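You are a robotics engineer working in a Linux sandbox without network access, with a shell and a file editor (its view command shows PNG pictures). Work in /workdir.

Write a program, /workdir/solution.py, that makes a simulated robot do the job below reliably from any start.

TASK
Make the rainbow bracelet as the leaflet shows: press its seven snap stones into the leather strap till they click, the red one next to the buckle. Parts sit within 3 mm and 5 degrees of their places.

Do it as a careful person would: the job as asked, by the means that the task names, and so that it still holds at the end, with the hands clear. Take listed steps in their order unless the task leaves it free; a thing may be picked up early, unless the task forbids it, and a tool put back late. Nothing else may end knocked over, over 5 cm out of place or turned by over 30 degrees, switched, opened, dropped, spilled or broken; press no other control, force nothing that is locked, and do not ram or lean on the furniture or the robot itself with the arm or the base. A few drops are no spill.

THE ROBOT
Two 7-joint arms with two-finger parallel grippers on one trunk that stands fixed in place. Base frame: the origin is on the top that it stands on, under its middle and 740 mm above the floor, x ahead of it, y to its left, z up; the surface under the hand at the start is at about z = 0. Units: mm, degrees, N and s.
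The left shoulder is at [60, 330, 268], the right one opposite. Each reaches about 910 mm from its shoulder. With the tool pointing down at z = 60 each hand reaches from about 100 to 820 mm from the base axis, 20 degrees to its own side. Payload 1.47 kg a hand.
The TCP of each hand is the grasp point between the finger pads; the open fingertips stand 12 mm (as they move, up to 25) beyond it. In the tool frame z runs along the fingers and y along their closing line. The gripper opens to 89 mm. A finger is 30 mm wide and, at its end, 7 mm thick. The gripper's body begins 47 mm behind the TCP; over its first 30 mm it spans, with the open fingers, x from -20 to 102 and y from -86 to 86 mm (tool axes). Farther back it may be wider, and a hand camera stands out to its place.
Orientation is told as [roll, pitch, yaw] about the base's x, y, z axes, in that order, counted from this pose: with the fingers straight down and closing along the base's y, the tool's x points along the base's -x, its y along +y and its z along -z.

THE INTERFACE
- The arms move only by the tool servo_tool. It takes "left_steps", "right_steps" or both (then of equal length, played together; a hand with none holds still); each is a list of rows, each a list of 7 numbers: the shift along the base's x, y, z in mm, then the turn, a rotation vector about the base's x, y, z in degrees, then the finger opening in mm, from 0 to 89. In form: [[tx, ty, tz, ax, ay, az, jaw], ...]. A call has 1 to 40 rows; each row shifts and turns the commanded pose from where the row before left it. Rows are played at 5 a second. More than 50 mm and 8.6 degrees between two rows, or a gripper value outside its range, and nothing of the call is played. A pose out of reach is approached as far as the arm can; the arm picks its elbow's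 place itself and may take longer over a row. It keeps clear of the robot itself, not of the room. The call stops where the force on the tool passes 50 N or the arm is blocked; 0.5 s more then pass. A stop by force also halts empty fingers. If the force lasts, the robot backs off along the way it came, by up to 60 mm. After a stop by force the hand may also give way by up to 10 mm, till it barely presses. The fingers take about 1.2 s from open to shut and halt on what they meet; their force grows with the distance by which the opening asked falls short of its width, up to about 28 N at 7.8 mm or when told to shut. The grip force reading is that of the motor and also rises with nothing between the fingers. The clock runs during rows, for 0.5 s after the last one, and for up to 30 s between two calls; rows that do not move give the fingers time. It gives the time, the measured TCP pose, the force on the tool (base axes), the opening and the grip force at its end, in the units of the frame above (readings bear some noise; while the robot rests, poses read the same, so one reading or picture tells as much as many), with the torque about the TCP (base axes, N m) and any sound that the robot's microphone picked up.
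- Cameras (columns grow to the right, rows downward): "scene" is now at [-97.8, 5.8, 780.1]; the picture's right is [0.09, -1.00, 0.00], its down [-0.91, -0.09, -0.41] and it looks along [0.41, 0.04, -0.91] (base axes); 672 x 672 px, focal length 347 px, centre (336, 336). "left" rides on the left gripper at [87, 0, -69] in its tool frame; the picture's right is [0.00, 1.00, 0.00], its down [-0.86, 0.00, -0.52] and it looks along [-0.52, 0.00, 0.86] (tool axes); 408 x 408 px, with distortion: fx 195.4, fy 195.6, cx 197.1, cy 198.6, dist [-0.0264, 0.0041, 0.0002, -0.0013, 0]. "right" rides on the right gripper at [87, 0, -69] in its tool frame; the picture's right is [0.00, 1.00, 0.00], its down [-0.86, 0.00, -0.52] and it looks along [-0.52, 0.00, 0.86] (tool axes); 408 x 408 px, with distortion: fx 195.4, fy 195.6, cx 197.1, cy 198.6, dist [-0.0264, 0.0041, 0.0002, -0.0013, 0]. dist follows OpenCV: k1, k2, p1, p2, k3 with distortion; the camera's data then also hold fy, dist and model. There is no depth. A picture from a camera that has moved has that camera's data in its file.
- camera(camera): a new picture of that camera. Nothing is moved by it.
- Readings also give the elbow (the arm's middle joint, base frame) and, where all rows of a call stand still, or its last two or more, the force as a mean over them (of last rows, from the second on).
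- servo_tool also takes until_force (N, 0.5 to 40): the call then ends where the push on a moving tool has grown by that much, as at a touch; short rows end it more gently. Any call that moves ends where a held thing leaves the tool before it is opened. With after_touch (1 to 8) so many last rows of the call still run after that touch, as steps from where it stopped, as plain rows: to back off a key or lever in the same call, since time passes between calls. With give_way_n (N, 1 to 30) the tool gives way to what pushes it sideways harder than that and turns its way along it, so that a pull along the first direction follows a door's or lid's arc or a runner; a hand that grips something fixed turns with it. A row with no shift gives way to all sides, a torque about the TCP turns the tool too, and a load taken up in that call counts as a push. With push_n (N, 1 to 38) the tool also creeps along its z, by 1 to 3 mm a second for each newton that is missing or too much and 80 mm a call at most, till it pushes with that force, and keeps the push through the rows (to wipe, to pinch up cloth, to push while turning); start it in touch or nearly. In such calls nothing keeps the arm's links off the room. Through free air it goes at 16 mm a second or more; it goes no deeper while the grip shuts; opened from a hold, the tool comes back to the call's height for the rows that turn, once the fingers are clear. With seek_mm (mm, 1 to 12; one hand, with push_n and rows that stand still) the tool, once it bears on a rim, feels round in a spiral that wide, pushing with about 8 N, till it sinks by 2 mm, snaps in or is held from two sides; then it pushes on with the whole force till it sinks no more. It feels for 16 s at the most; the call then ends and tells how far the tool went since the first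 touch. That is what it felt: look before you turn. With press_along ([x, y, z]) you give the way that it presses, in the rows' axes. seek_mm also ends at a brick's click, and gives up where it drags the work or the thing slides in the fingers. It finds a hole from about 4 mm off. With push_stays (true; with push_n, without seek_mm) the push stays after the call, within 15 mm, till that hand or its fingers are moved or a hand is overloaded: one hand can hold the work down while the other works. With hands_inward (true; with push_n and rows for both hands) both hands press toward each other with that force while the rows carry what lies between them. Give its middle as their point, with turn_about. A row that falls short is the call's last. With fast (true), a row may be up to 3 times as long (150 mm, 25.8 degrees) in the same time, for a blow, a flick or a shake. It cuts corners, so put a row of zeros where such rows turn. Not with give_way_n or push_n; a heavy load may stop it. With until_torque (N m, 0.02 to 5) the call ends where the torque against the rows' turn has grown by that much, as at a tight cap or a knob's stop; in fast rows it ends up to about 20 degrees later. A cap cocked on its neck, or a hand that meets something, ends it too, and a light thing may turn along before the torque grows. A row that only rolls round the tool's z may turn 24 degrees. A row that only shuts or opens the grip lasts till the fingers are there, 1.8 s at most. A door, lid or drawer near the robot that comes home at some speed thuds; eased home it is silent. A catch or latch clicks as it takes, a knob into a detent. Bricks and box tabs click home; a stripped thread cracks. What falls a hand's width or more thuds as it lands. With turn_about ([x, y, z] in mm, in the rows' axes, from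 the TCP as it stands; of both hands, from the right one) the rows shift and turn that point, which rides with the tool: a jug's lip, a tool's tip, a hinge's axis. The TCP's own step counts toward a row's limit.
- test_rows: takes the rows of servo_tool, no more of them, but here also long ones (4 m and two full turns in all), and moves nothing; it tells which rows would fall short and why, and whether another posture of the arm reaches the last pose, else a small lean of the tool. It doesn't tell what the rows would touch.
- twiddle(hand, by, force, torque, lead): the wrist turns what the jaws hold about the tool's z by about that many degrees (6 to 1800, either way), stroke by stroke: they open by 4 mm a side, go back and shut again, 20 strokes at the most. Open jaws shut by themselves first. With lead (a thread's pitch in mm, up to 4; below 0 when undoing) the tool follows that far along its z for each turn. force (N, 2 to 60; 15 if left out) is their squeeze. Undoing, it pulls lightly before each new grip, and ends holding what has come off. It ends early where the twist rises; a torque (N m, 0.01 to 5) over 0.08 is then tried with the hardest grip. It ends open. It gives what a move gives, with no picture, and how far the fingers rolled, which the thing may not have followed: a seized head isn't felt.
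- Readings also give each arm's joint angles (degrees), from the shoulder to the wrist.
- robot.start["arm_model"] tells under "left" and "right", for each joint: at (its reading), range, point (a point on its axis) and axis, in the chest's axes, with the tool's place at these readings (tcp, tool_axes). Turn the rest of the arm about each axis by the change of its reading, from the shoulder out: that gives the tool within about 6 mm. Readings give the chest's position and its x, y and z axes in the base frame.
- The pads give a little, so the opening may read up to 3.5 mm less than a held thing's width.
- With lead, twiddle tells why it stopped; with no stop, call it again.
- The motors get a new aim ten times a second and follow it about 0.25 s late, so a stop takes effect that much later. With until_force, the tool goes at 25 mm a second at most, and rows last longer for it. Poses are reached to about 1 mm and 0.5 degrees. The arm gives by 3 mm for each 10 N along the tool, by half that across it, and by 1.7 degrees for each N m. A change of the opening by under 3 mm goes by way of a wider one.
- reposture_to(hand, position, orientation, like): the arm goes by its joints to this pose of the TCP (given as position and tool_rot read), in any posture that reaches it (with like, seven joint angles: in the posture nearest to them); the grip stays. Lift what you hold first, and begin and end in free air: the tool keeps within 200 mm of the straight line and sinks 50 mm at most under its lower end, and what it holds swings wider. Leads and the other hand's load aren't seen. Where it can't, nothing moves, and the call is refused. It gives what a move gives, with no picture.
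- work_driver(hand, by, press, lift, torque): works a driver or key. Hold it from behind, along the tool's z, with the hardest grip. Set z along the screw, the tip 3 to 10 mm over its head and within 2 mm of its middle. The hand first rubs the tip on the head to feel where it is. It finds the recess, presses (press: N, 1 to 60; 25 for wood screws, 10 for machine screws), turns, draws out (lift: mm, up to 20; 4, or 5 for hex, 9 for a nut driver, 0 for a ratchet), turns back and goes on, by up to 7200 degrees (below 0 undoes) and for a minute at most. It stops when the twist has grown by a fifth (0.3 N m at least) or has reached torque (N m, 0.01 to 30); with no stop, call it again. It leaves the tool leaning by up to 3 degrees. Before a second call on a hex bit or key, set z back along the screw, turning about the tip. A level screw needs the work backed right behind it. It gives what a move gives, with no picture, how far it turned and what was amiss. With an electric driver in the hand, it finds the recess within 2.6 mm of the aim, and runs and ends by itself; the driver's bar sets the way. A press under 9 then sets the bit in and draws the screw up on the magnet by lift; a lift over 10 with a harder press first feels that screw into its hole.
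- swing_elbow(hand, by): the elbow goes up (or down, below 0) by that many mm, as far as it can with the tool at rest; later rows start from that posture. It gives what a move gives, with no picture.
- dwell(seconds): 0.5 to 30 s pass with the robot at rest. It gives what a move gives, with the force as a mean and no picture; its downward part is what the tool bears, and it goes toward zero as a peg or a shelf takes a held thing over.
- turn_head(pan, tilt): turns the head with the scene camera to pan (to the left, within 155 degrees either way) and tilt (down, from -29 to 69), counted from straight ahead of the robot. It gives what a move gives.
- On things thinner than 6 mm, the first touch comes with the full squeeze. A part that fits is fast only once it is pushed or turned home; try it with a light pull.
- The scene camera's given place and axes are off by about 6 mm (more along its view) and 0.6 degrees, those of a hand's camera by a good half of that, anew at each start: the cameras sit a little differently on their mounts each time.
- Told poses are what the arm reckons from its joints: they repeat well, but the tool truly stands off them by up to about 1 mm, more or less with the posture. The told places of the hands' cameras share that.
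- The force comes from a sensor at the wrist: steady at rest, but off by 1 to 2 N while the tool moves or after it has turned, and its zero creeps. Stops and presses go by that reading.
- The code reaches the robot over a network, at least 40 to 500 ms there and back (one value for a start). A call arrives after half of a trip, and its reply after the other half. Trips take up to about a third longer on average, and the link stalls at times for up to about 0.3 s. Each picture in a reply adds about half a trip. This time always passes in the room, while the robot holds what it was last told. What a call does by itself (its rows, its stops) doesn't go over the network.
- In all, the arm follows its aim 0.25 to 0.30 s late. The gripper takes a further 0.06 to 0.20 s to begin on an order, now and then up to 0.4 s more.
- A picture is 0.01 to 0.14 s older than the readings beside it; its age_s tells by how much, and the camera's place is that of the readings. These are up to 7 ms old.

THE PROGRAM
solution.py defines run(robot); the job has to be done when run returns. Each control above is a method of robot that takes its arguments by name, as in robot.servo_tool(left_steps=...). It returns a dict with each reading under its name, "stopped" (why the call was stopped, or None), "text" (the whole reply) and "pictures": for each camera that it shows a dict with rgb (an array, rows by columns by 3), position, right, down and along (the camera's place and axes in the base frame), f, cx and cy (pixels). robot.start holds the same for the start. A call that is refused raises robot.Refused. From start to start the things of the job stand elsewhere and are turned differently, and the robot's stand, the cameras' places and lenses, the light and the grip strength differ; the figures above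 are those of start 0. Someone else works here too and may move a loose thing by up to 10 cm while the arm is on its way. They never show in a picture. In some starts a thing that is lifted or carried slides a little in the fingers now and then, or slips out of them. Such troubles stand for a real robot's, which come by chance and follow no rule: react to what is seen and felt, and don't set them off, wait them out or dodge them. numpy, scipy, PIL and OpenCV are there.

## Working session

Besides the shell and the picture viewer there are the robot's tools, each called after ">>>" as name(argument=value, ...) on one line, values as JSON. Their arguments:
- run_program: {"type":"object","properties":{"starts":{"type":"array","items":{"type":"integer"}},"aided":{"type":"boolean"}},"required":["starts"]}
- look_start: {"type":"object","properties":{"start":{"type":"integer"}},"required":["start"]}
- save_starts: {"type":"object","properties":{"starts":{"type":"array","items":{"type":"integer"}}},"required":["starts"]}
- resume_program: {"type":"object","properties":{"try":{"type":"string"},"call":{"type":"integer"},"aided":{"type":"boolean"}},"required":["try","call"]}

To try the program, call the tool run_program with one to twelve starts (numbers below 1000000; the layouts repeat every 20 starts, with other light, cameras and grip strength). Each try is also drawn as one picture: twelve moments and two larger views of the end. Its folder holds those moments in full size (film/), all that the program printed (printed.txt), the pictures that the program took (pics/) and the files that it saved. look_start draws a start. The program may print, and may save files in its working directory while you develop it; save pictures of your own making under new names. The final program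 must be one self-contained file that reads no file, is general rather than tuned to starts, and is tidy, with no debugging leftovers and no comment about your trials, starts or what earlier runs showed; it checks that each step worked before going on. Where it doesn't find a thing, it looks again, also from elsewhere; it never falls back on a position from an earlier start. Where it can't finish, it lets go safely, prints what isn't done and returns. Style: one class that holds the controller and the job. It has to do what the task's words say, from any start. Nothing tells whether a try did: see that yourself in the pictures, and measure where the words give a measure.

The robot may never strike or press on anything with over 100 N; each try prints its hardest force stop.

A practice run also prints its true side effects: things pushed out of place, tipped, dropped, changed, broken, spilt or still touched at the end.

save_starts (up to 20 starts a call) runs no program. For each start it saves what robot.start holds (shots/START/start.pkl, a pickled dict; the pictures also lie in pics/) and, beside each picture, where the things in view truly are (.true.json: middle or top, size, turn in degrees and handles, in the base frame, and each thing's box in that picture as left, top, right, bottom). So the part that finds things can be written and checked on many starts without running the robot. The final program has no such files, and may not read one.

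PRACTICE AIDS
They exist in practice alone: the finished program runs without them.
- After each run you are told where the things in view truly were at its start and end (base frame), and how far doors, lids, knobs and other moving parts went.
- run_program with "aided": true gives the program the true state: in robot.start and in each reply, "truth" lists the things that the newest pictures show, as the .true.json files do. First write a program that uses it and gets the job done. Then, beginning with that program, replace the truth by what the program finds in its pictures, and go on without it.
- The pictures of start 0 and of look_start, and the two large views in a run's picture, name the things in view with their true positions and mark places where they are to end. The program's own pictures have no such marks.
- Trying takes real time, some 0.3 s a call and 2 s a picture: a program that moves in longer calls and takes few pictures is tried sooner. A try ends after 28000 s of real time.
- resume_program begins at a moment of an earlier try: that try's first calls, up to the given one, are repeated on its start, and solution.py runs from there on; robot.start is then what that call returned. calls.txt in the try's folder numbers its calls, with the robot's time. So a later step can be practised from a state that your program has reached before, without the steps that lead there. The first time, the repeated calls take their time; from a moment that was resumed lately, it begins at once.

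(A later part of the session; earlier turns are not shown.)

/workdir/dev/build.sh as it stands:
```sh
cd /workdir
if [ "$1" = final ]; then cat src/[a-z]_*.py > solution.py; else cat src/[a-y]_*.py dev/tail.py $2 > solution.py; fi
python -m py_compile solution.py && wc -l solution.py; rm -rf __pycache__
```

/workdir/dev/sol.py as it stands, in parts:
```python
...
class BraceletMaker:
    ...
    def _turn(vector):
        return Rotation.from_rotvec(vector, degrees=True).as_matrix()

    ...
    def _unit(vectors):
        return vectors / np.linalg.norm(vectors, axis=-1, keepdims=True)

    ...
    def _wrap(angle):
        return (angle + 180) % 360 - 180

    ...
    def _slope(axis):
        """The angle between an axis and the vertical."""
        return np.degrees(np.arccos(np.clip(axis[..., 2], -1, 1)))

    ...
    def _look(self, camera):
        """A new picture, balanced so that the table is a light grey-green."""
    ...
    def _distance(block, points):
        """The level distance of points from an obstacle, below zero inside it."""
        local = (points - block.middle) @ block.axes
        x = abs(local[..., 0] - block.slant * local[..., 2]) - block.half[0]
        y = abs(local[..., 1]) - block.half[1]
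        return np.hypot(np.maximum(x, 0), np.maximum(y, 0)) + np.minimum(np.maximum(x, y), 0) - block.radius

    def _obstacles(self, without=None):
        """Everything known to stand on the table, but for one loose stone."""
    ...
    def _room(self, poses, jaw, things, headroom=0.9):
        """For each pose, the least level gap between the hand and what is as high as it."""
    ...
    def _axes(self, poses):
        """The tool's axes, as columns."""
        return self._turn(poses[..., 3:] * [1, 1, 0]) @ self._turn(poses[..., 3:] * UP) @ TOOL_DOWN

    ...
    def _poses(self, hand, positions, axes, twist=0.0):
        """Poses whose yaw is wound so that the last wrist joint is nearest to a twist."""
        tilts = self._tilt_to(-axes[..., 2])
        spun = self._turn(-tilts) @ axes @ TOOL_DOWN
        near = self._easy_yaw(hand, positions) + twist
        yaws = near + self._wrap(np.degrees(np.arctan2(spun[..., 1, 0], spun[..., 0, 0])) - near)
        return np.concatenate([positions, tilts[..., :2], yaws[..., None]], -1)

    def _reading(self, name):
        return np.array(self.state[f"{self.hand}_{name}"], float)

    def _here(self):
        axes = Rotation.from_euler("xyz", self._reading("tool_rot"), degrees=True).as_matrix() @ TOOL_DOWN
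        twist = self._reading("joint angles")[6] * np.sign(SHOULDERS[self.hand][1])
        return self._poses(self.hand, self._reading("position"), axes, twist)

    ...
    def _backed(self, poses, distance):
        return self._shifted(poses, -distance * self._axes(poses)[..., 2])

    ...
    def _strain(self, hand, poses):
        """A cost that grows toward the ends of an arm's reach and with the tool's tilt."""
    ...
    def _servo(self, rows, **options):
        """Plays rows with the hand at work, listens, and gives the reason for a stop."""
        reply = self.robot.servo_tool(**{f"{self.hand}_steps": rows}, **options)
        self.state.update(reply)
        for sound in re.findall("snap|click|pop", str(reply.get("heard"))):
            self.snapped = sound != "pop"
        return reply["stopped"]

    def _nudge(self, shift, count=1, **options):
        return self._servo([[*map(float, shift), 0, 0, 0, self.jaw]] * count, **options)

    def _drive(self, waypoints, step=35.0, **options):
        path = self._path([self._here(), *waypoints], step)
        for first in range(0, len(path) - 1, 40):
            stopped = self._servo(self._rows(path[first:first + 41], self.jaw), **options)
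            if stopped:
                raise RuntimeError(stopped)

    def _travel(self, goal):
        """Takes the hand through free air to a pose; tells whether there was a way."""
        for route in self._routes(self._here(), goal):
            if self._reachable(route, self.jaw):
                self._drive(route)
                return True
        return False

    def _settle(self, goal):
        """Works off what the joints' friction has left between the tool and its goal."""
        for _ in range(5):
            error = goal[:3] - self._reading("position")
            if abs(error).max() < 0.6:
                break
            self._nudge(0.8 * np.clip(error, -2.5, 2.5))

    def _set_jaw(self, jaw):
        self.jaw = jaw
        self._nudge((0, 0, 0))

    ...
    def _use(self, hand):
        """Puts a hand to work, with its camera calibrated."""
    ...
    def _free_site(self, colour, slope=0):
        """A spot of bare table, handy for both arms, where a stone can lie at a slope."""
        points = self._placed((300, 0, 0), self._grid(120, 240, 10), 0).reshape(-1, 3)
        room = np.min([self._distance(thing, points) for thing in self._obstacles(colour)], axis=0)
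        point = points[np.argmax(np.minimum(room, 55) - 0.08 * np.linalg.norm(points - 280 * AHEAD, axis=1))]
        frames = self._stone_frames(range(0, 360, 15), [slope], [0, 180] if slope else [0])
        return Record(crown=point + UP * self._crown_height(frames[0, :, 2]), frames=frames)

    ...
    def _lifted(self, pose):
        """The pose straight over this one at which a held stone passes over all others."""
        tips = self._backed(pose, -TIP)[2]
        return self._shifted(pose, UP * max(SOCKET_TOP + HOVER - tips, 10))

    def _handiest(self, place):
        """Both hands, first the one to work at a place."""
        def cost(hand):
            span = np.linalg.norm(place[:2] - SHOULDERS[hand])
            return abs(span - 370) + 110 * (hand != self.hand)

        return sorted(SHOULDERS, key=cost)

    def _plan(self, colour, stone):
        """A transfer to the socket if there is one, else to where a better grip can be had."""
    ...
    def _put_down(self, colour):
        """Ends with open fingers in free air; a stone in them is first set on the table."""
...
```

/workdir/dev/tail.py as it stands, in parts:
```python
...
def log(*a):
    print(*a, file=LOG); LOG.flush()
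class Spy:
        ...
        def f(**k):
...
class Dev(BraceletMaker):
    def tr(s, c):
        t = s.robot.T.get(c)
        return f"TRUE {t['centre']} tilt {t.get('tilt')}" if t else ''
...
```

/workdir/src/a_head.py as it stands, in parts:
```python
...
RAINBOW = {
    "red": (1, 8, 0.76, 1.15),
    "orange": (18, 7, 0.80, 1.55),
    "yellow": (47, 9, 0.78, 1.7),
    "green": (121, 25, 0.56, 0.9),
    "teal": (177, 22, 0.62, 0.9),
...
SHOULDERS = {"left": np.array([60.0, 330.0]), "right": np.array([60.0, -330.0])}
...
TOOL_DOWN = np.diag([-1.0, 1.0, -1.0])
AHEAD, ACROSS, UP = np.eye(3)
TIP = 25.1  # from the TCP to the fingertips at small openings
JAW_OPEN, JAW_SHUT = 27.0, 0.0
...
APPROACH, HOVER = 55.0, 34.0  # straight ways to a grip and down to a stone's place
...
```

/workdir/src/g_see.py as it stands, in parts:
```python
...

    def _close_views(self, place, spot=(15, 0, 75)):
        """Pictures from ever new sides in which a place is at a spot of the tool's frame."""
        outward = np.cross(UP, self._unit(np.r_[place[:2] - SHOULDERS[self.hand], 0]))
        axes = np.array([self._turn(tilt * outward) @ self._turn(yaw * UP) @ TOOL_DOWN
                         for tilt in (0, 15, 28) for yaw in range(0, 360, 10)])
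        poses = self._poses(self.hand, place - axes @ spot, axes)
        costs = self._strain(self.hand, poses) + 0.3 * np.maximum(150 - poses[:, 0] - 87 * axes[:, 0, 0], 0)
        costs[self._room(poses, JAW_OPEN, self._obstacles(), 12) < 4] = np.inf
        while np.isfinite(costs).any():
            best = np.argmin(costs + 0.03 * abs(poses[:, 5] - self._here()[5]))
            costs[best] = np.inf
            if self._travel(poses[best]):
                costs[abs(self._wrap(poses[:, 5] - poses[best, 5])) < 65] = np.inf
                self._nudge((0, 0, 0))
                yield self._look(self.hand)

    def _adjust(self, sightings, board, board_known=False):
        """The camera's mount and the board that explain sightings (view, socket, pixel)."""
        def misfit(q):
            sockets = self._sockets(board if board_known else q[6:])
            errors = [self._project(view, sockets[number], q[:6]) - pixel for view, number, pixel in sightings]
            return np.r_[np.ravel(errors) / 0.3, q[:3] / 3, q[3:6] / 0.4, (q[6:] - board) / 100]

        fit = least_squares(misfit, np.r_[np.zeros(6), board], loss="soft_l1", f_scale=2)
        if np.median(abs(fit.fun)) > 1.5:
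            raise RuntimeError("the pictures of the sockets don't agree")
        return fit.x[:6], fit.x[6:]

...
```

```bash
cd /workdir/src && python - <<'E'
s=open('g_see.py').read()
a=s.index('    def _close_views'); b=s.index('    def _adjust')
s=s[:a]+'''    def _close_views(self, place, spot=(0, 125, 62)):
        """Pictures from ever new sides, with a place at a spot of the tool's frame or its mirror."""
        outward = np.cross(UP, self._unit(np.r_[place[:2] - SHOULDERS[self.hand], 0]))
        choices = list(itertools.product((0, 15, 28), range(0, 360, 10), {spot[1], -spot[1]}))
        axes = np.array([self._turn(tilt * outward) @ self._turn(yaw * UP) @ TOOL_DOWN for tilt, yaw, _ in choices])
        spots = np.array([(spot[0], y, spot[2]) for _, _, y in choices])
        poses = self._poses(self.hand, place - np.einsum("nij,nj->ni", axes, spots), axes)
        sights = poses[:, :3] + axes @ HAND_CAMERA - place
        slopes, sides = self._slope(self._unit(sights)), np.degrees(np.arctan2(sights[:, 1], sights[:, 0]))
        things = self._obstacles()
        costs = (self._strain(self.hand, poses) + abs(slopes - slopes[0])
                 + 0.3 * np.maximum(130 - place[0] - sights[:, 0], 0))
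        costs[self._room(poses, JAW_OPEN, things, 12) < 4] = np.inf
        for thing in things:
            if self._distance(thing, place) > 0:
                beam = place + sights[:, None] * np.linspace(0.08, 0.3, 6)[:, None]
                costs += 25 * ((self._distance(thing, beam) < 8) & (beam[..., 2] - 12 < thing.top)).any(1)
        while np.isfinite(costs).any():
            best = np.argmin(costs + 0.03 * abs(poses[:, 5] - self._here()[5]))
            costs[best] = np.inf
            if self._travel(poses[best]):
                costs[abs(self._wrap(sides - sides[best])) < 75] = np.inf
                self._nudge((0, 0, 0))
                yield self._look(self.hand)

'''+s[b:]
open('g_see.py','w').write(s)
s=open('a_head.py').read()
s=s.replace('TIP = 25.1','HAND_CAMERA = np.array([87.0, 0.0, -69.0])\nTIP = 25.1')
open('a_head.py','w').write(s)
E
cat > ../dev/exp1.py <<'E'

class Dev(Dev):
    def data(s,c,n):
        p=np.array(s.robot.T[c]['centre'])+[0,0,5]; s.loose[c]=p; s._use(s._handiest(p)[0])
        for v in itertools.islice(s._close_views(p),n): log('DATA',c,v.n,s.tr(c))
    def inhand(s,c,tag):
        v=s._look(s.hand); h=s._here(); t=s.robot.T[c]
        log('INHAND',c,v.n,tag,(np.array(t['centre'])-h[:3])@s._axes(h),t['tilt'],s._reading('finger_gap'))
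    def _set_stone(s,c):
        s.c=c
        try:
            s.data(c,4)
            t=s.robot.T[c]
            if t['tilt']>3 or c in('orange','purple'): return
            st=Record(crown=np.array(t['centre'])+[0,0,2],axis=UP); plan=s._plan(c,st); g=plan.grip.pose
            s._travel(s._backed(g,APPROACH)); s._drive([s._backed(g,15)]); s._settle(s._backed(g,15)); s._drive([g],step=4,until_force=6); s._settle(g); s._set_jaw(0)
            s.inhand(c,'closed'); s._drive([s._lifted(g)],step=15); s.inhand(c,'lifted')
            s._travel(s._lifted(plan.setting.pose)); s.inhand(c,'over')
            k=list(RAINBOW).index(c); f=s._free_site(c).crown; h=s._here(); h[:2]=f[:2]
            s._travel(h); s.inhand(c,'spot')
            v=(0,15,35)[k%3]
            s._nudge((0,-v,0),3)
            s.jaw=JAW_OPEN; s._servo([[0,v,0,0,0,0,0]]*1+[[0,v,0,0,0,0,JAW_OPEN]]*4); s._nudge((0,0,0),8)
            s._travel(np.r_[f[:2],200,h[3:]]); s._look(s.hand)
            log('DROP',c,v,f,s.tr(c)); s.data(c,4)
        except RuntimeError as e:
            log('ERR',e); s._look(s.hand); log('AFTER',s.tr(c)); s._put_down(c)
E
bash ../dev/build.sh dev dev/exp1.py
```

```text
1078 solution.py
```

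>>> run_program(starts=[17,0,7,15,29,6,8,10,12,14], aided=true)

```text
start 17: the program ran to its end; ended at 321 s after 315 calls; force stops 0; side effects: none; picture: runs/012_start17/film.png
truly, at the start (base frame, mm): red snap stone middle [229.0, -84.0, 8.0], turned -20.0 degrees; orange snap stone middle [342.0, 96.0, 8.0], turned -48.0 degrees; yellow snap stone middle [195.0, 60.0, 8.0], turned -33.0 degrees; green snap stone middle [326.0, 216.0, 9.0], turned -28.0 degrees; teal snap stone middle [229.0, -129.0, 8.0], turned -113.0 degrees; blue snap stone middle [194.0, 227.0, 8.0], turned -178.0 degrees; purple snap stone middle [251.0, -46.0, 9.0], turned 55.0 degrees; leaflet middle [472.0, 36.0, 133.0], turned -89.0 degrees; white snap stone middle [295.0, 140.0, 12.0], turned -90.0 degrees; letter l punch middle [293.0, -318.0, 16.0], turned 90.0 degrees; pink snap stone middle [245.0, 140.0, 12.0], turned -90.0 degrees; black snap stone middle [295.0, 40.0, 12.0], turned -90.0 degrees; star punch middle [293.0, -369.0, 16.0], turned -96.0 degrees; snap display pad middle [270.0, 90.0, 4.0], turned -90.0 degrees; letter k punch middle [237.0, -318.0, 16.0], turned -90.0 degrees; letter v punch middle [237.0, -369.0, 16.0], turned 90.0 degrees
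truly, at the end (base frame, mm): red snap stone middle [296.0, -104.0, 8.0], turned -27.0 degrees; orange snap stone middle [342.0, 96.0, 8.0], turned -48.0 degrees; yellow snap stone middle [275.0, -190.0, 8.0], turned 53.0 degrees; green snap stone middle [326.0, 216.0, 9.0], turned -28.0 degrees; teal snap stone middle [220.0, -128.0, 8.0], turned -122.0 degrees; blue snap stone middle [182.0, -140.0, 8.0], turned 85.0 degrees; purple snap stone middle [251.0, -46.0, 9.0], turned 55.0 degrees; leaflet middle [469.0, -510.0, 133.0], turned -90.0 degrees; letter t punch middle [293.0, -420.0, 16.0], turned 0.0 degrees; star punch middle [293.0, -369.0, 16.0], turned -96.0 degrees; heart punch middle [237.0, -420.0, 16.0], turned -86.0 degrees; letter v punch middle [237.0, -369.0, 16.0], turned 90.0 degrees; letter y punch middle [293.0, -471.0, 16.0], turned 93.0 degrees; letter l punch middle [293.0, -318.0, 16.0], turned 90.0 degrees; letter u punch middle [237.0, -471.0, 16.0], turned 0.0 degrees; type tray middle [265.0, -420.0, 6.0], turned -90.0 degrees
Not snapped in: red, orange, yellow, green, teal, blue, purple
clock 321.0 calls 315 pics 69 tests 94

start 0: the program ran to its end; ended at 42 s after 23 calls; force stops 0; side effects: none; picture: runs/012_start0/film.png
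truly, at the start (base frame, mm): red snap stone middle [291.0, -59.0, 8.0], turned -24.0 degrees; orange snap stone middle [391.0, 86.0, 8.0], turned 98.0 degrees; yellow snap stone middle [243.0, 92.0, 8.0], turned 73.0 degrees; green snap stone middle [259.0, 319.0, 8.0], turned -37.0 degrees; teal snap stone middle [345.0, -10.0, 12.0], turned -90.0 degrees; blue snap stone middle [323.0, 226.0, 9.0], turned 145.0 degrees; purple snap stone middle [226.0, 38.0, 8.0], turned 127.0 degrees; leaflet middle [519.0, 90.0, 133.0], turned -90.0 degrees; white snap stone middle [345.0, 140.0, 12.0], turned -90.0 degrees; pink snap stone middle [295.0, 140.0, 12.0], turned -90.0 degrees; black snap stone middle [345.0, 40.0, 12.0], turned -90.0 degrees; snap display pad middle [320.0, 90.0, 4.0], turned -90.0 degrees; letter l punch middle [343.0, -318.0, 16.0], turned 90.0 degrees; letter k punch middle [287.0, -318.0, 16.0], turned -90.0 degrees; star punch middle [343.0, -369.0, 16.0], turned -96.0 degrees; letter v punch middle [287.0, -369.0, 16.0], turned 90.0 degrees
truly, at the end (base frame, mm): red snap stone middle [291.0, -59.0, 8.0], turned -24.0 degrees; orange snap stone middle [391.0, 86.0, 8.0], turned 98.0 degrees; yellow snap stone middle [243.0, 92.0, 8.0], turned 73.0 degrees; green snap stone middle [259.0, 319.0, 8.0], turned -37.0 degrees; teal snap stone middle [345.0, -10.0, 12.0], turned -90.0 degrees; blue snap stone middle [323.0, 226.0, 9.0], turned 145.0 degrees; purple snap stone middle [226.0, 38.0, 8.0], turned 127.0 degrees; heart punch middle [287.0, -420.0, 16.0], turned -86.0 degrees; letter v punch middle [287.0, -369.0, 16.0], turned 90.0 degrees; letter t punch middle [343.0, -420.0, 16.0], turned 0.0 degrees; star punch middle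 [343.0, -369.0, 16.0], turned -96.0 degrees; letter u punch middle [287.0, -471.0, 16.0], turned 0.0 degrees; letter k punch middle [287.0, -318.0, 16.0], turned -90.0 degrees; letter y punch middle [343.0, -471.0, 16.0], turned 93.0 degrees; type tray middle [315.0, -420.0, 6.0], turned -90.0 degrees; letter l punch middle [343.0, -318.0, 16.0], turned 90.0 degrees
Stopping: the pictures of the sockets don't agree
Not snapped in: red, orange, yellow, green, teal, blue, purple
clock 41.6 calls 23 pics 4 tests 6

start 7: the program ran to its end; ended at 335 s after 336 calls; force stops 0; side effects: none; picture: runs/012_start7/film.png
truly, at the start (base frame, mm): red snap stone middle [107.0, -180.0, 8.0], turned 169.0 degrees; orange snap stone middle [333.0, 28.0, 9.0], turned 36.0 degrees; yellow snap stone middle [251.0, 40.0, 12.0], turned -88.0 degrees; green snap stone middle [212.0, 219.0, 8.0], turned 151.0 degrees; teal snap stone middle [253.0, -142.0, 8.0], turned -130.0 degrees; blue snap stone middle [249.0, 176.0, 9.0], turned 25.0 degrees; purple snap stone middle [189.0, 27.0, 8.0], turned -62.0 degrees; leaflet middle [471.0, 76.0, 133.0], turned -92.0 degrees; white snap stone middle [299.0, 92.0, 12.0], turned -88.0 degrees; black snap stone middle [303.0, -8.0, 12.0], turned -88.0 degrees; snap display pad middle [276.0, 41.0, 4.0], turned -88.0 degrees; pink snap stone middle [249.0, 90.0, 12.0], turned -88.0 degrees; letter l punch middle [293.0, -368.0, 16.0], turned 90.0 degrees; letter k punch middle [237.0, -368.0, 16.0], turned -90.0 degrees; star punch middle [293.0, -419.0, 16.0], turned -96.0 degrees; letter v punch middle [237.0, -419.0, 16.0], turned 90.0 degrees
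truly, at the end (base frame, mm): red snap stone middle [323.0, -160.0, 8.0], turned 141.0 degrees; orange snap stone middle [333.0, 28.0, 9.0], turned 36.0 degrees; yellow snap stone middle [221.0, -201.0, 8.0], turned -80.0 degrees; green snap stone middle [270.0, -252.0, 8.0], turned 139.0 degrees; teal snap stone middle [276.0, -145.0, 8.0], turned 30.0 degrees; blue snap stone middle [249.0, 176.0, 9.0], turned 25.0 degrees; purple snap stone middle [189.0, 27.0, 8.0], turned -62.0 degrees; star punch middle [293.0, -419.0, 16.0], turned -96.0 degrees; letter l punch middle [293.0, -368.0, 16.0], turned 90.0 degrees; letter v punch middle [237.0, -419.0, 16.0], turned 90.0 degrees; letter t punch middle [293.0, -470.0, 16.0], turned 0.0 degrees; letter k punch middle [237.0, -368.0, 16.0], turned -90.0 degrees; heart punch middle [237.0, -470.0, 16.0], turned -86.0 degrees; leaflet middle [469.0, -560.0, 133.0], turned -90.0 degrees; type tray middle [265.0, -470.0, 6.0], turned -90.0 degrees; letter y punch middle [293.0, -521.0, 16.0], turned 93.0 degrees
Not snapped in: red, orange, yellow, green, teal, blue, purple
clock 335.4 calls 336 pics 64 tests 124

start 15: the program ran to its end; ended at 38 s after 23 calls; force stops 0; side effects: none; picture: runs/012_start15/film.png
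truly, at the start (base frame, mm): red snap stone middle [245.0, -212.0, 8.0], turned 55.0 degrees; orange snap stone middle [395.0, 40.0, 12.0], turned -90.0 degrees; yellow snap stone middle [288.0, 38.0, 8.0], turned -108.0 degrees; green snap stone middle [395.0, 140.0, 12.0], turned -90.0 degrees; teal snap stone middle [372.0, -179.0, 8.0], turned 114.0 degrees; blue snap stone middle [280.0, 130.0, 8.0], turned 169.0 degrees; purple snap stone middle [314.0, -35.0, 9.0], turned -91.0 degrees; leaflet middle [553.0, 23.0, 133.0], turned -88.0 degrees; white snap stone middle [395.0, 90.0, 12.0], turned -90.0 degrees; pink snap stone middle [345.0, 90.0, 12.0], turned -90.0 degrees; snap display pad middle [370.0, 40.0, 4.0], turned -90.0 degrees; black snap stone middle [395.0, -10.0, 12.0], turned -90.0 degrees; letter l punch middle [393.0, -368.0, 16.0], turned 90.0 degrees; letter k punch middle [337.0, -368.0, 16.0], turned -90.0 degrees; star punch middle [393.0, -419.0, 16.0], turned -96.0 degrees; letter v punch middle [337.0, -419.0, 16.0], turned 90.0 degrees
truly, at the end (base frame, mm): red snap stone middle [245.0, -212.0, 8.0], turned 55.0 degrees; orange snap stone middle [395.0, 40.0, 12.0], turned -90.0 degrees; yellow snap stone middle [288.0, 38.0, 8.0], turned -108.0 degrees; green snap stone middle [395.0, 140.0, 12.0], turned -90.0 degrees; teal snap stone middle [372.0, -179.0, 8.0], turned 114.0 degrees; blue snap stone middle [280.0, 130.0, 8.0], turned 169.0 degrees; purple snap stone middle [314.0, -35.0, 9.0], turned -91.0 degrees; letter v punch middle [337.0, -419.0, 16.0], turned 90.0 degrees; letter k punch middle [337.0, -368.0, 16.0], turned -90.0 degrees; heart punch middle [337.0, -470.0, 16.0], turned -86.0 degrees; star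 punch middle [393.0, -419.0, 16.0], turned -96.0 degrees; letter l punch middle [393.0, -368.0, 16.0], turned 90.0 degrees; letter t punch middle [393.0, -470.0, 16.0], turned 0.0 degrees; letter u punch middle [337.0, -521.0, 16.0], turned 0.0 degrees; type tray middle [365.0, -470.0, 6.0], turned -90.0 degrees; letter y punch middle [393.0, -521.0, 16.0], turned 93.0 degrees
Stopping: the pictures of the sockets don't agree
Not snapped in: red, orange, yellow, green, teal, blue, purple
clock 37.9 calls 23 pics 4 tests 6

start 29: the program ran to its end; ended at 308 s after 361 calls; force stops 0; side effects: none; picture: runs/012_start29/film.png
truly, at the start (base frame, mm): red snap stone middle [206.0, -54.0, 8.0], turned -113.0 degrees; orange snap stone middle [395.0, 171.0, 8.0], turned -169.0 degrees; yellow snap stone middle [115.0, 128.0, 8.0], turned -134.0 degrees; green snap stone middle [287.0, 402.0, 8.0], turned -74.0 degrees; teal snap stone middle [332.0, 4.0, 9.0], turned -107.0 degrees; blue snap stone middle [187.0, 374.0, 8.0], turned 20.0 degrees; purple snap stone middle [295.0, 90.0, 12.0], turned -90.0 degrees; leaflet middle [520.0, 118.0, 133.0], turned -91.0 degrees; black snap stone middle [345.0, 90.0, 12.0], turned -90.0 degrees; white snap stone middle [345.0, 190.0, 12.0], turned -90.0 degrees; snap display pad middle [320.0, 140.0, 4.0], turned -90.0 degrees; pink snap stone middle [295.0, 190.0, 12.0], turned -90.0 degrees; letter l punch middle [343.0, -268.0, 16.0], turned 90.0 degrees; letter k punch middle [287.0, -268.0, 16.0], turned -90.0 degrees; star punch middle [343.0, -319.0, 16.0], turned -96.0 degrees; letter v punch middle [287.0, -319.0, 16.0], turned 90.0 degrees
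truly, at the end (base frame, mm): red snap stone middle [289.0, -24.0, 8.0], turned 79.0 degrees; yellow snap stone middle [240.0, -115.0, 8.0], turned 136.0 degrees; green snap stone middle [315.0, -80.0, 8.0], turned -36.0 degrees; teal snap stone middle [332.0, 4.0, 9.0], turned -107.0 degrees; blue snap stone middle [184.0, -38.0, 11.0], turned -113.0 degrees; purple snap stone middle [295.0, 90.0, 12.0], turned -90.0 degrees; letter u punch middle [287.0, -421.0, 16.0], turned 0.0 degrees; heart punch middle [287.0, -370.0, 16.0], turned -86.0 degrees; letter y punch middle [343.0, -421.0, 16.0], turned 93.0 degrees; letter t punch middle [343.0, -370.0, 16.0], turned 0.0 degrees; letter v punch middle [287.0, -319.0, 16.0], turned 90.0 degrees; star punch middle [343.0, -319.0, 16.0], turned -96.0 degrees; leaflet middle [519.0, -460.0, 133.0], turned -90.0 degrees; type tray middle [315.0, -370.0, 6.0], turned -90.0 degrees; letter k punch middle [287.0, -268.0, 16.0], turned -90.0 degrees; letter l punch middle [343.0, -268.0, 16.0], turned 90.0 degrees
Not snapped in: red, orange, yellow, green, teal, blue, purple
clock 308.3 calls 361 pics 68 tests 140

start 6: the program ran to its end; ended at 328 s after 362 calls; force stops 0; side effects: none; picture: runs/012_start6/film.png
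truly, at the start (base frame, mm): red snap stone middle [249.0, -96.0, 8.0], turned -97.0 degrees; orange snap stone middle [393.0, 70.0, 8.0], turned -93.0 degrees; yellow snap stone middle [295.0, 40.0, 12.0], turned -90.0 degrees; green snap stone middle [319.0, 291.0, 8.0], turned 139.0 degrees; teal snap stone middle [297.0, -114.0, 8.0], turned -140.0 degrees; blue snap stone middle [291.0, 208.0, 8.0], turned 51.0 degrees; purple snap stone middle [295.0, -10.0, 12.0], turned -90.0 degrees; leaflet middle [519.0, 40.0, 133.0], turned -90.0 degrees; white snap stone middle [345.0, 90.0, 12.0], turned -90.0 degrees; pink snap stone middle [295.0, 90.0, 12.0], turned -90.0 degrees; snap display pad middle [320.0, 40.0, 4.0], turned -90.0 degrees; black snap stone middle [345.0, -10.0, 12.0], turned -90.0 degrees; letter l punch middle [343.0, -368.0, 16.0], turned 90.0 degrees; letter k punch middle [287.0, -368.0, 16.0], turned -90.0 degrees; star punch middle [343.0, -419.0, 16.0], turned -96.0 degrees; letter v punch middle [287.0, -419.0, 16.0], turned 90.0 degrees
truly, at the end (base frame, mm): red snap stone middle [234.0, -133.0, 8.0], turned 117.0 degrees; orange snap stone middle [393.0, 70.0, 8.0], turned -93.0 degrees; yellow snap stone middle [351.0, -198.0, 8.0], turned -86.0 degrees; green snap stone middle [352.0, 241.0, 8.0], turned 137.0 degrees; teal snap stone middle [262.0, -154.0, 8.0], turned -78.0 degrees; blue snap stone middle [179.0, -239.0, 8.0], turned -26.0 degrees; purple snap stone middle [295.0, -10.0, 12.0], turned -90.0 degrees; letter v punch middle [287.0, -419.0, 16.0], turned 90.0 degrees; letter k punch middle [287.0, -368.0, 16.0], turned -90.0 degrees; star punch middle [343.0, -419.0, 16.0], turned -96.0 degrees; letter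 l punch middle [343.0, -368.0, 16.0], turned 90.0 degrees; heart punch middle [287.0, -470.0, 16.0], turned -86.0 degrees; letter t punch middle [343.0, -470.0, 16.0], turned 0.0 degrees; type tray middle [315.0, -470.0, 6.0], turned -90.0 degrees; letter u punch middle [287.0, -521.0, 16.0], turned 0.0 degrees; letter y punch middle [343.0, -521.0, 16.0], turned 93.0 degrees
Not snapped in: red, orange, yellow, green, teal, blue, purple
clock 328.1 calls 362 pics 77 tests 112

start 8: the program ran to its end; ended at 354 s after 340 calls; force stops 0; side effects: none; picture: runs/012_start8/film.png
truly, at the start (base frame, mm): red snap stone middle [241.0, -138.0, 8.0], turned -81.0 degrees; orange snap stone middle [434.0, 49.0, 8.0], turned -169.0 degrees; yellow snap stone middle [290.0, 81.0, 8.0], turned -98.0 degrees; green snap stone middle [366.0, 259.0, 8.0], turned 109.0 degrees; teal snap stone middle [301.0, -190.0, 8.0], turned -72.0 degrees; blue snap stone middle [301.0, 219.0, 8.0], turned 86.0 degrees; purple snap stone middle [275.0, -33.0, 8.0], turned 22.0 degrees; leaflet middle [571.0, -36.0, 133.0], turned -88.0 degrees; white snap stone middle [395.0, 90.0, 12.0], turned -90.0 degrees; black snap stone middle [395.0, -10.0, 12.0], turned -90.0 degrees; pink snap stone middle [345.0, 90.0, 12.0], turned -90.0 degrees; snap display pad middle [370.0, 40.0, 4.0], turned -90.0 degrees; letter l punch middle [393.0, -368.0, 16.0], turned 90.0 degrees; letter k punch middle [337.0, -368.0, 16.0], turned -90.0 degrees; star punch middle [393.0, -419.0, 16.0], turned -96.0 degrees; letter v punch middle [337.0, -419.0, 16.0], turned 90.0 degrees
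truly, at the end (base frame, mm): red snap stone middle [359.0, -151.0, 8.0], turned -67.0 degrees; orange snap stone middle [434.0, 49.0, 8.0], turned -169.0 degrees; yellow snap stone middle [223.0, -159.0, 8.0], turned -98.0 degrees; green snap stone middle [423.0, -190.0, 8.0], turned 120.0 degrees; teal snap stone middle [338.0, -126.0, 8.0], turned -60.0 degrees; blue snap stone middle [281.0, -233.0, 10.0], turned 148.0 degrees; purple snap stone middle [275.0, -33.0, 8.0], turned 22.0 degrees; letter v punch middle [337.0, -419.0, 16.0], turned 90.0 degrees; letter k punch middle [337.0, -368.0, 16.0], turned -90.0 degrees; heart punch middle [337.0, -470.0, 16.0], turned -86.0 degrees; star punch middle [393.0, -419.0, 16.0], turned -96.0 degrees; letter l punch middle [393.0, -368.0, 16.0], turned 90.0 degrees; letter t punch middle [393.0, -470.0, 16.0], turned 0.0 degrees; letter u punch middle [337.0, -521.0, 16.0], turned 0.0 degrees; type tray middle [365.0, -470.0, 6.0], turned -90.0 degrees; letter y punch middle [393.0, -521.0, 16.0], turned 93.0 degrees
Not snapped in: red, orange, yellow, green, teal, blue, purple
clock 353.8 calls 340 pics 75 tests 92

start 10: the program ran to its end; ended at 395 s after 370 calls; force stops 0; side effects: none; picture: runs/012_start10/film.png
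truly, at the start (base frame, mm): red snap stone middle [209.0, -173.0, 8.0], turned -106.0 degrees; orange snap stone middle [343.0, 49.0, 12.0], turned -90.0 degrees; yellow snap stone middle [226.0, -4.0, 8.0], turned -166.0 degrees; green snap stone middle [342.0, 149.0, 12.0], turned -90.0 degrees; teal snap stone middle [256.0, -138.0, 8.0], turned -101.0 degrees; blue snap stone middle [228.0, 127.0, 8.0], turned -5.0 degrees; purple snap stone middle [228.0, -96.0, 8.0], turned -56.0 degrees; leaflet middle [512.0, -69.0, 133.0], turned -89.0 degrees; leaflet middle [519.0, -560.0, 133.0], turned -90.0 degrees; black snap stone middle [343.0, -1.0, 12.0], turned -90.0 degrees; white snap stone middle [343.0, 99.0, 12.0], turned -90.0 degrees; snap display pad middle [318.0, 49.0, 4.0], turned -90.0 degrees; letter t punch middle [343.0, -470.0, 16.0], turned 0.0 degrees; star punch middle [343.0, -419.0, 16.0], turned -96.0 degrees; letter y punch middle [343.0, -521.0, 16.0], turned 93.0 degrees; pink snap stone middle [293.0, 99.0, 12.0], turned -90.0 degrees
truly, at the end (base frame, mm): red snap stone middle [326.0, -145.0, 8.0], turned -103.0 degrees; orange snap stone middle [343.0, 49.0, 12.0], turned -90.0 degrees; yellow snap stone middle [197.0, -142.0, 8.0], turned 137.0 degrees; green snap stone middle [253.0, -270.0, 8.0], turned -99.0 degrees; teal snap stone middle [227.0, -205.0, 8.0], turned 63.0 degrees; blue snap stone middle [342.0, -182.0, 8.0], turned -1.0 degrees; purple snap stone middle [228.0, -96.0, 8.0], turned -56.0 degrees; letter v punch middle [287.0, -419.0, 16.0], turned 90.0 degrees; letter k punch middle [287.0, -368.0, 16.0], turned -90.0 degrees; star punch middle [343.0, -419.0, 16.0], turned -96.0 degrees; letter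 l punch middle [343.0, -368.0, 16.0], turned 90.0 degrees; heart punch middle [287.0, -470.0, 16.0], turned -86.0 degrees; letter t punch middle [343.0, -470.0, 16.0], turned 0.0 degrees; type tray middle [315.0, -470.0, 6.0], turned -90.0 degrees; letter u punch middle [287.0, -521.0, 16.0], turned 0.0 degrees; letter y punch middle [343.0, -521.0, 16.0], turned 93.0 degrees
Not snapped in: red, orange, yellow, green, teal, blue, purple
clock 394.8 calls 370 pics 78 tests 114

start 12: the program ran to its end; ended at 386 s after 452 calls; force stops 0; side effects: none; picture: runs/012_start12/film.png
truly, at the start (base frame, mm): red snap stone middle [139.0, -203.0, 8.0], turned -33.0 degrees; orange snap stone middle [333.0, -14.0, 8.0], turned 19.0 degrees; yellow snap stone middle [172.0, -28.0, 8.0], turned -13.0 degrees; green snap stone middle [280.0, 76.0, 12.0], turned -81.0 degrees; teal snap stone middle [317.0, -225.0, 8.0], turned -63.0 degrees; blue snap stone middle [173.0, 64.0, 8.0], turned 81.0 degrees; purple snap stone middle [253.0, -79.0, 12.0], turned -81.0 degrees; leaflet middle [464.0, -29.0, 133.0], turned -89.0 degrees; black snap stone middle [303.0, -72.0, 12.0], turned -81.0 degrees; white snap stone middle [288.0, 27.0, 12.0], turned -81.0 degrees; snap display pad middle [271.0, -26.0, 4.0], turned -81.0 degrees; leaflet middle [469.0, -610.0, 133.0], turned -90.0 degrees; pink snap stone middle [238.0, 20.0, 12.0], turned -81.0 degrees; star punch middle [293.0, -469.0, 16.0], turned -96.0 degrees; letter l punch middle [293.0, -418.0, 16.0], turned 90.0 degrees; letter t punch middle [293.0, -520.0, 16.0], turned 0.0 degrees
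truly, at the end (base frame, mm): red snap stone middle [125.0, 65.0, 27.0], turned -58.0 degrees; orange snap stone middle [333.0, -14.0, 8.0], turned 19.0 degrees; yellow snap stone middle [322.0, 185.0, 8.0], turned -54.0 degrees; green snap stone middle [125.0, -10.0, 27.0], turned -65.0 degrees; teal snap stone middle [51.0, -3.0, 8.0], turned 69.0 degrees; blue snap stone middle [125.0, -35.0, 27.0], turned 25.0 degrees; purple snap stone middle [253.0, -79.0, 12.0], turned -81.0 degrees; letter l punch middle [293.0, -418.0, 16.0], turned 90.0 degrees; letter k punch middle [237.0, -418.0, 16.0], turned -90.0 degrees; star punch middle [293.0, -469.0, 16.0], turned -96.0 degrees; letter v punch middle [237.0, -469.0, 16.0], turned 90.0 degrees; letter t punch middle [293.0, -520.0, 16.0], turned 0.0 degrees; heart punch middle [237.0, -520.0, 16.0], turned -86.0 degrees; type tray middle [265.0, -520.0, 6.0], turned -90.0 degrees; letter y punch middle [293.0, -571.0, 16.0], turned 93.0 degrees; leaflet middle [469.0, -610.0, 133.0], turned -90.0 degrees
Not snapped in: red, orange, yellow, green, teal, blue, purple
clock 386.4 calls 452 pics 74 tests 213

start 14: the program ran to its end; ended at 432 s after 372 calls; force stops 0; side effects: none; picture: runs/012_start14/film.png
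truly, at the start (base frame, mm): red snap stone middle [221.0, -94.0, 8.0], turned 62.0 degrees; orange snap stone middle [406.0, 99.0, 12.0], turned -87.0 degrees; yellow snap stone middle [292.0, 97.0, 8.0], turned -116.0 degrees; green snap stone middle [417.0, 287.0, 8.0], turned 152.0 degrees; teal snap stone middle [317.0, -194.0, 8.0], turned -7.0 degrees; blue snap stone middle [350.0, 196.0, 12.0], turned -87.0 degrees; purple snap stone middle [290.0, 12.0, 8.0], turned -31.0 degrees; leaflet middle [569.0, 90.0, 133.0], turned -90.0 degrees; letter l punch middle [393.0, -318.0, 16.0], turned 90.0 degrees; white snap stone middle [403.0, 149.0, 12.0], turned -87.0 degrees; letter k punch middle [337.0, -318.0, 16.0], turned -90.0 degrees; pink snap stone middle [353.0, 146.0, 12.0], turned -87.0 degrees; snap display pad middle [381.0, 98.0, 4.0], turned -87.0 degrees; star punch middle [393.0, -369.0, 16.0], turned -96.0 degrees; black snap stone middle [409.0, 49.0, 12.0], turned -87.0 degrees; letter v punch middle [337.0, -369.0, 16.0], turned 90.0 degrees
truly, at the end (base frame, mm): red snap stone middle [308.0, -93.0, 8.0], turned 65.0 degrees; orange snap stone middle [406.0, 99.0, 12.0], turned -87.0 degrees; yellow snap stone middle [242.0, -181.0, 8.0], turned -115.0 degrees; green snap stone middle [400.0, -75.0, 8.0], turned 92.0 degrees; teal snap stone middle [209.0, -140.0, 8.0], turned -8.0 degrees; blue snap stone middle [353.0, -208.0, 8.0], turned 29.0 degrees; purple snap stone middle [290.0, 12.0, 8.0], turned -31.0 degrees; heart punch middle [337.0, -420.0, 16.0], turned -86.0 degrees; letter v punch middle [337.0, -369.0, 16.0], turned 90.0 degrees; letter u punch middle [337.0, -471.0, 16.0], turned 0.0 degrees; letter k punch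 middle [337.0, -318.0, 16.0], turned -90.0 degrees; letter t punch middle [393.0, -420.0, 16.0], turned 0.0 degrees; star punch middle [393.0, -369.0, 16.0], turned -96.0 degrees; type tray middle [365.0, -420.0, 6.0], turned -90.0 degrees; letter y punch middle [393.0, -471.0, 16.0], turned 93.0 degrees; letter l punch middle [393.0, -318.0, 16.0], turned 90.0 degrees
Not snapped in: red, orange, yellow, green, teal, blue, purple
clock 431.8 calls 372 pics 78 tests 110
```

```bash
cd /workdir; ls; ls src dev runs; wc -l src/*; cat dev/build.sh; cat dev/tail.py
```

```text
dev
pics
runs
shots
solution.py
src
start0
dev:
base.py
build.sh
cam.py
data.py
exp1.py
mont.py
off.py
pk.py
sol.py
t.py
t2.py
t3.py
t4.py
t5.py
tail.py

runs:
002_start3
003_start3
004_start0
005_start0
006_start3
007_start3
010_start0
011_start1
011_start11
011_start13
011_start17
011_start18
011_start19
011_start2
011_start3
011_start4
011_start5
011_start7
011_start9
012_start0
012_start10
012_start12
012_start14
012_start15
012_start17
012_start29
012_start6
012_start7
012_start8

src:
a_head.py
b_geom.py
c_cam.py
d_find.py
e_world.py
f_move.py
g_see.py
h_plan.py
i_job.py
z_run.py
   76 src/a_head.py
   57 src/b_geom.py
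   66 src/c_cam.py
  217 src/d_find.py
   60 src/e_world.py
  147 src/f_move.py
  147 src/g_see.py
  113 src/h_plan.py
  106 src/i_job.py
    4 src/z_run.py
  993 total
cd /workdir
if [ "$1" = final ]; then cat src/[a-z]_*.py > solution.py; else cat src/[a-y]_*.py dev/tail.py $2 > solution.py; fi
python -m py_compile solution.py && wc -l solution.py; rm -rf __pycache__


# ======================= development wrapper =======================
import time, pickle, traceback
np.set_printoptions(suppress=True, precision=1, linewidth=220)
LOG = open('log.txt', 'w')
def log(*a):
    print(*a, file=LOG); LOG.flush()
class Spy:
    def __init__(s, r):
        s.r = r; s.start = r.start; s.Refused = r.Refused; s.n = 0; s.T = {}; s.note(r.start); s.clock = 0; s.pics = 0; s.tests = 0
    def note(s, rep):
        for t in rep.get('truth') or []: s.T[t['name'].split()[0]] = t
    def __getattr__(s, name):
        def f(**k):
            s.n += 1
            rep = getattr(s.r, name)(**k); s.note(rep); s.clock = rep.get('clock', s.clock)
            h = 'left' if 'left_steps' in k else 'right' if 'right_steps' in k else k.get('hand')
            if name == 'servo_tool':
                rows = np.array(k[h + '_steps'])
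                log(f"  #{s.n} t{s.clock} {h[0]} {len(rows)}r", rows[:, :3].sum(0), {a: b for a, b in k.items() if 'steps' not in a} or '', 'p', rep[h + '_position'], rep[h + '_tool_rot'], 'F', rep[h + '_force'], 'gap', rep[h + '_finger_gap'], 'HEARD ' + str(rep['heard']) if rep.get('heard') else '', 'STOP ' + rep['stopped'][:150] if rep['stopped'] else '')
            elif name == 'test_rows':
                s.tests += 1
                if 'fall short' in rep['text']: log(f"  #{s.n} test {len(k[h + '_steps'])}r", rep['text'][:170].replace('\n', ' '))
            else:
                s.pics += name == 'camera'
                log(f"  #{s.n} {name}", k, rep.get('heard') or '')
            return rep
        return f
class Dev(BraceletMaker):
    def tr(s, c):
        t = s.robot.T.get(c)
        return f"TRUE {t['centre']} tilt {t.get('tilt')}" if t else ''
    def _calibrate(s):
        b = super()._calibrate(); log('CAL', s.hand, np.round(s.mounts[s.hand], 2).tolist(), np.round(b, 2).tolist()); return b
    def _look(s, c):
        v = super()._look(c); v.n = s.robot.n
        s.meta = getattr(s, 'meta', {}); s.meta[v.n] = dict(mounts=dict(s.mounts), table_colour=dict(s.table_colour), board=s.board, pad=s.pad, leaflets=s.leaflets, loose=dict(s.loose), spares=s.spares, seated=list(s.seated), hand=s.hand, T=dict(s.robot.T), state={k: x for k, x in s.state.items() if k not in ('pictures', 'truth', 'text')})
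        pickle.dump(s.meta, open('meta.pkl', 'wb'))
        return v
    def _take_stock(s, v):
        super()._take_stock(v); log('STOCK', s.board, 'pad', s.pad, 'leaf', s.leaflets, '\n   ', s.loose, 'spares', s.spares)
    def _attempt(s, c):
        s.c = c; log('ATTEMPT', c); super()._attempt(c)
    def _fit_stone(s, sil, near):
        r = super()._fit_stone(sil, near); log('FIT', s.c, len(sil), r.crown, s._tilt_to(r.axis), round(r.misfit, 2), s.tr(s.c), 'pad', s.pad); return r
    def _plan(s, c, st):
        t = time.process_time(); p = super()._plan(c, st)
        log('PLAN', c, s.hand, 'hold', p.hold.crown, p.hold.lean, 'grip', p.grip.pose, 'set', p.setting.pose, 'cost %.0f' % p.cost, p.seats, 'cpu %.1f' % (time.process_time() - t)); return p
    def _pick(s, c, st, p):
        h = super()._pick(c, st, p); log('HELD', c, h); return h
    def _unconfirmed(s, cs):
        r = super()._unconfirmed(cs); log('CONFIRM', cs, r, [s.tr(c) for c in cs]); return r
_print = print
def print(*a, **k):
    _print(*a, **k)
    if 'file' not in k: log('PRINT', *a)
def run(robot):
    spy = Spy(robot)
    try: Dev(spy).make()
    except Exception: log(traceback.format_exc()); raise
    print('clock', spy.clock, 'calls', spy.n, 'pics', spy.pics, 'tests', spy.tests)
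```

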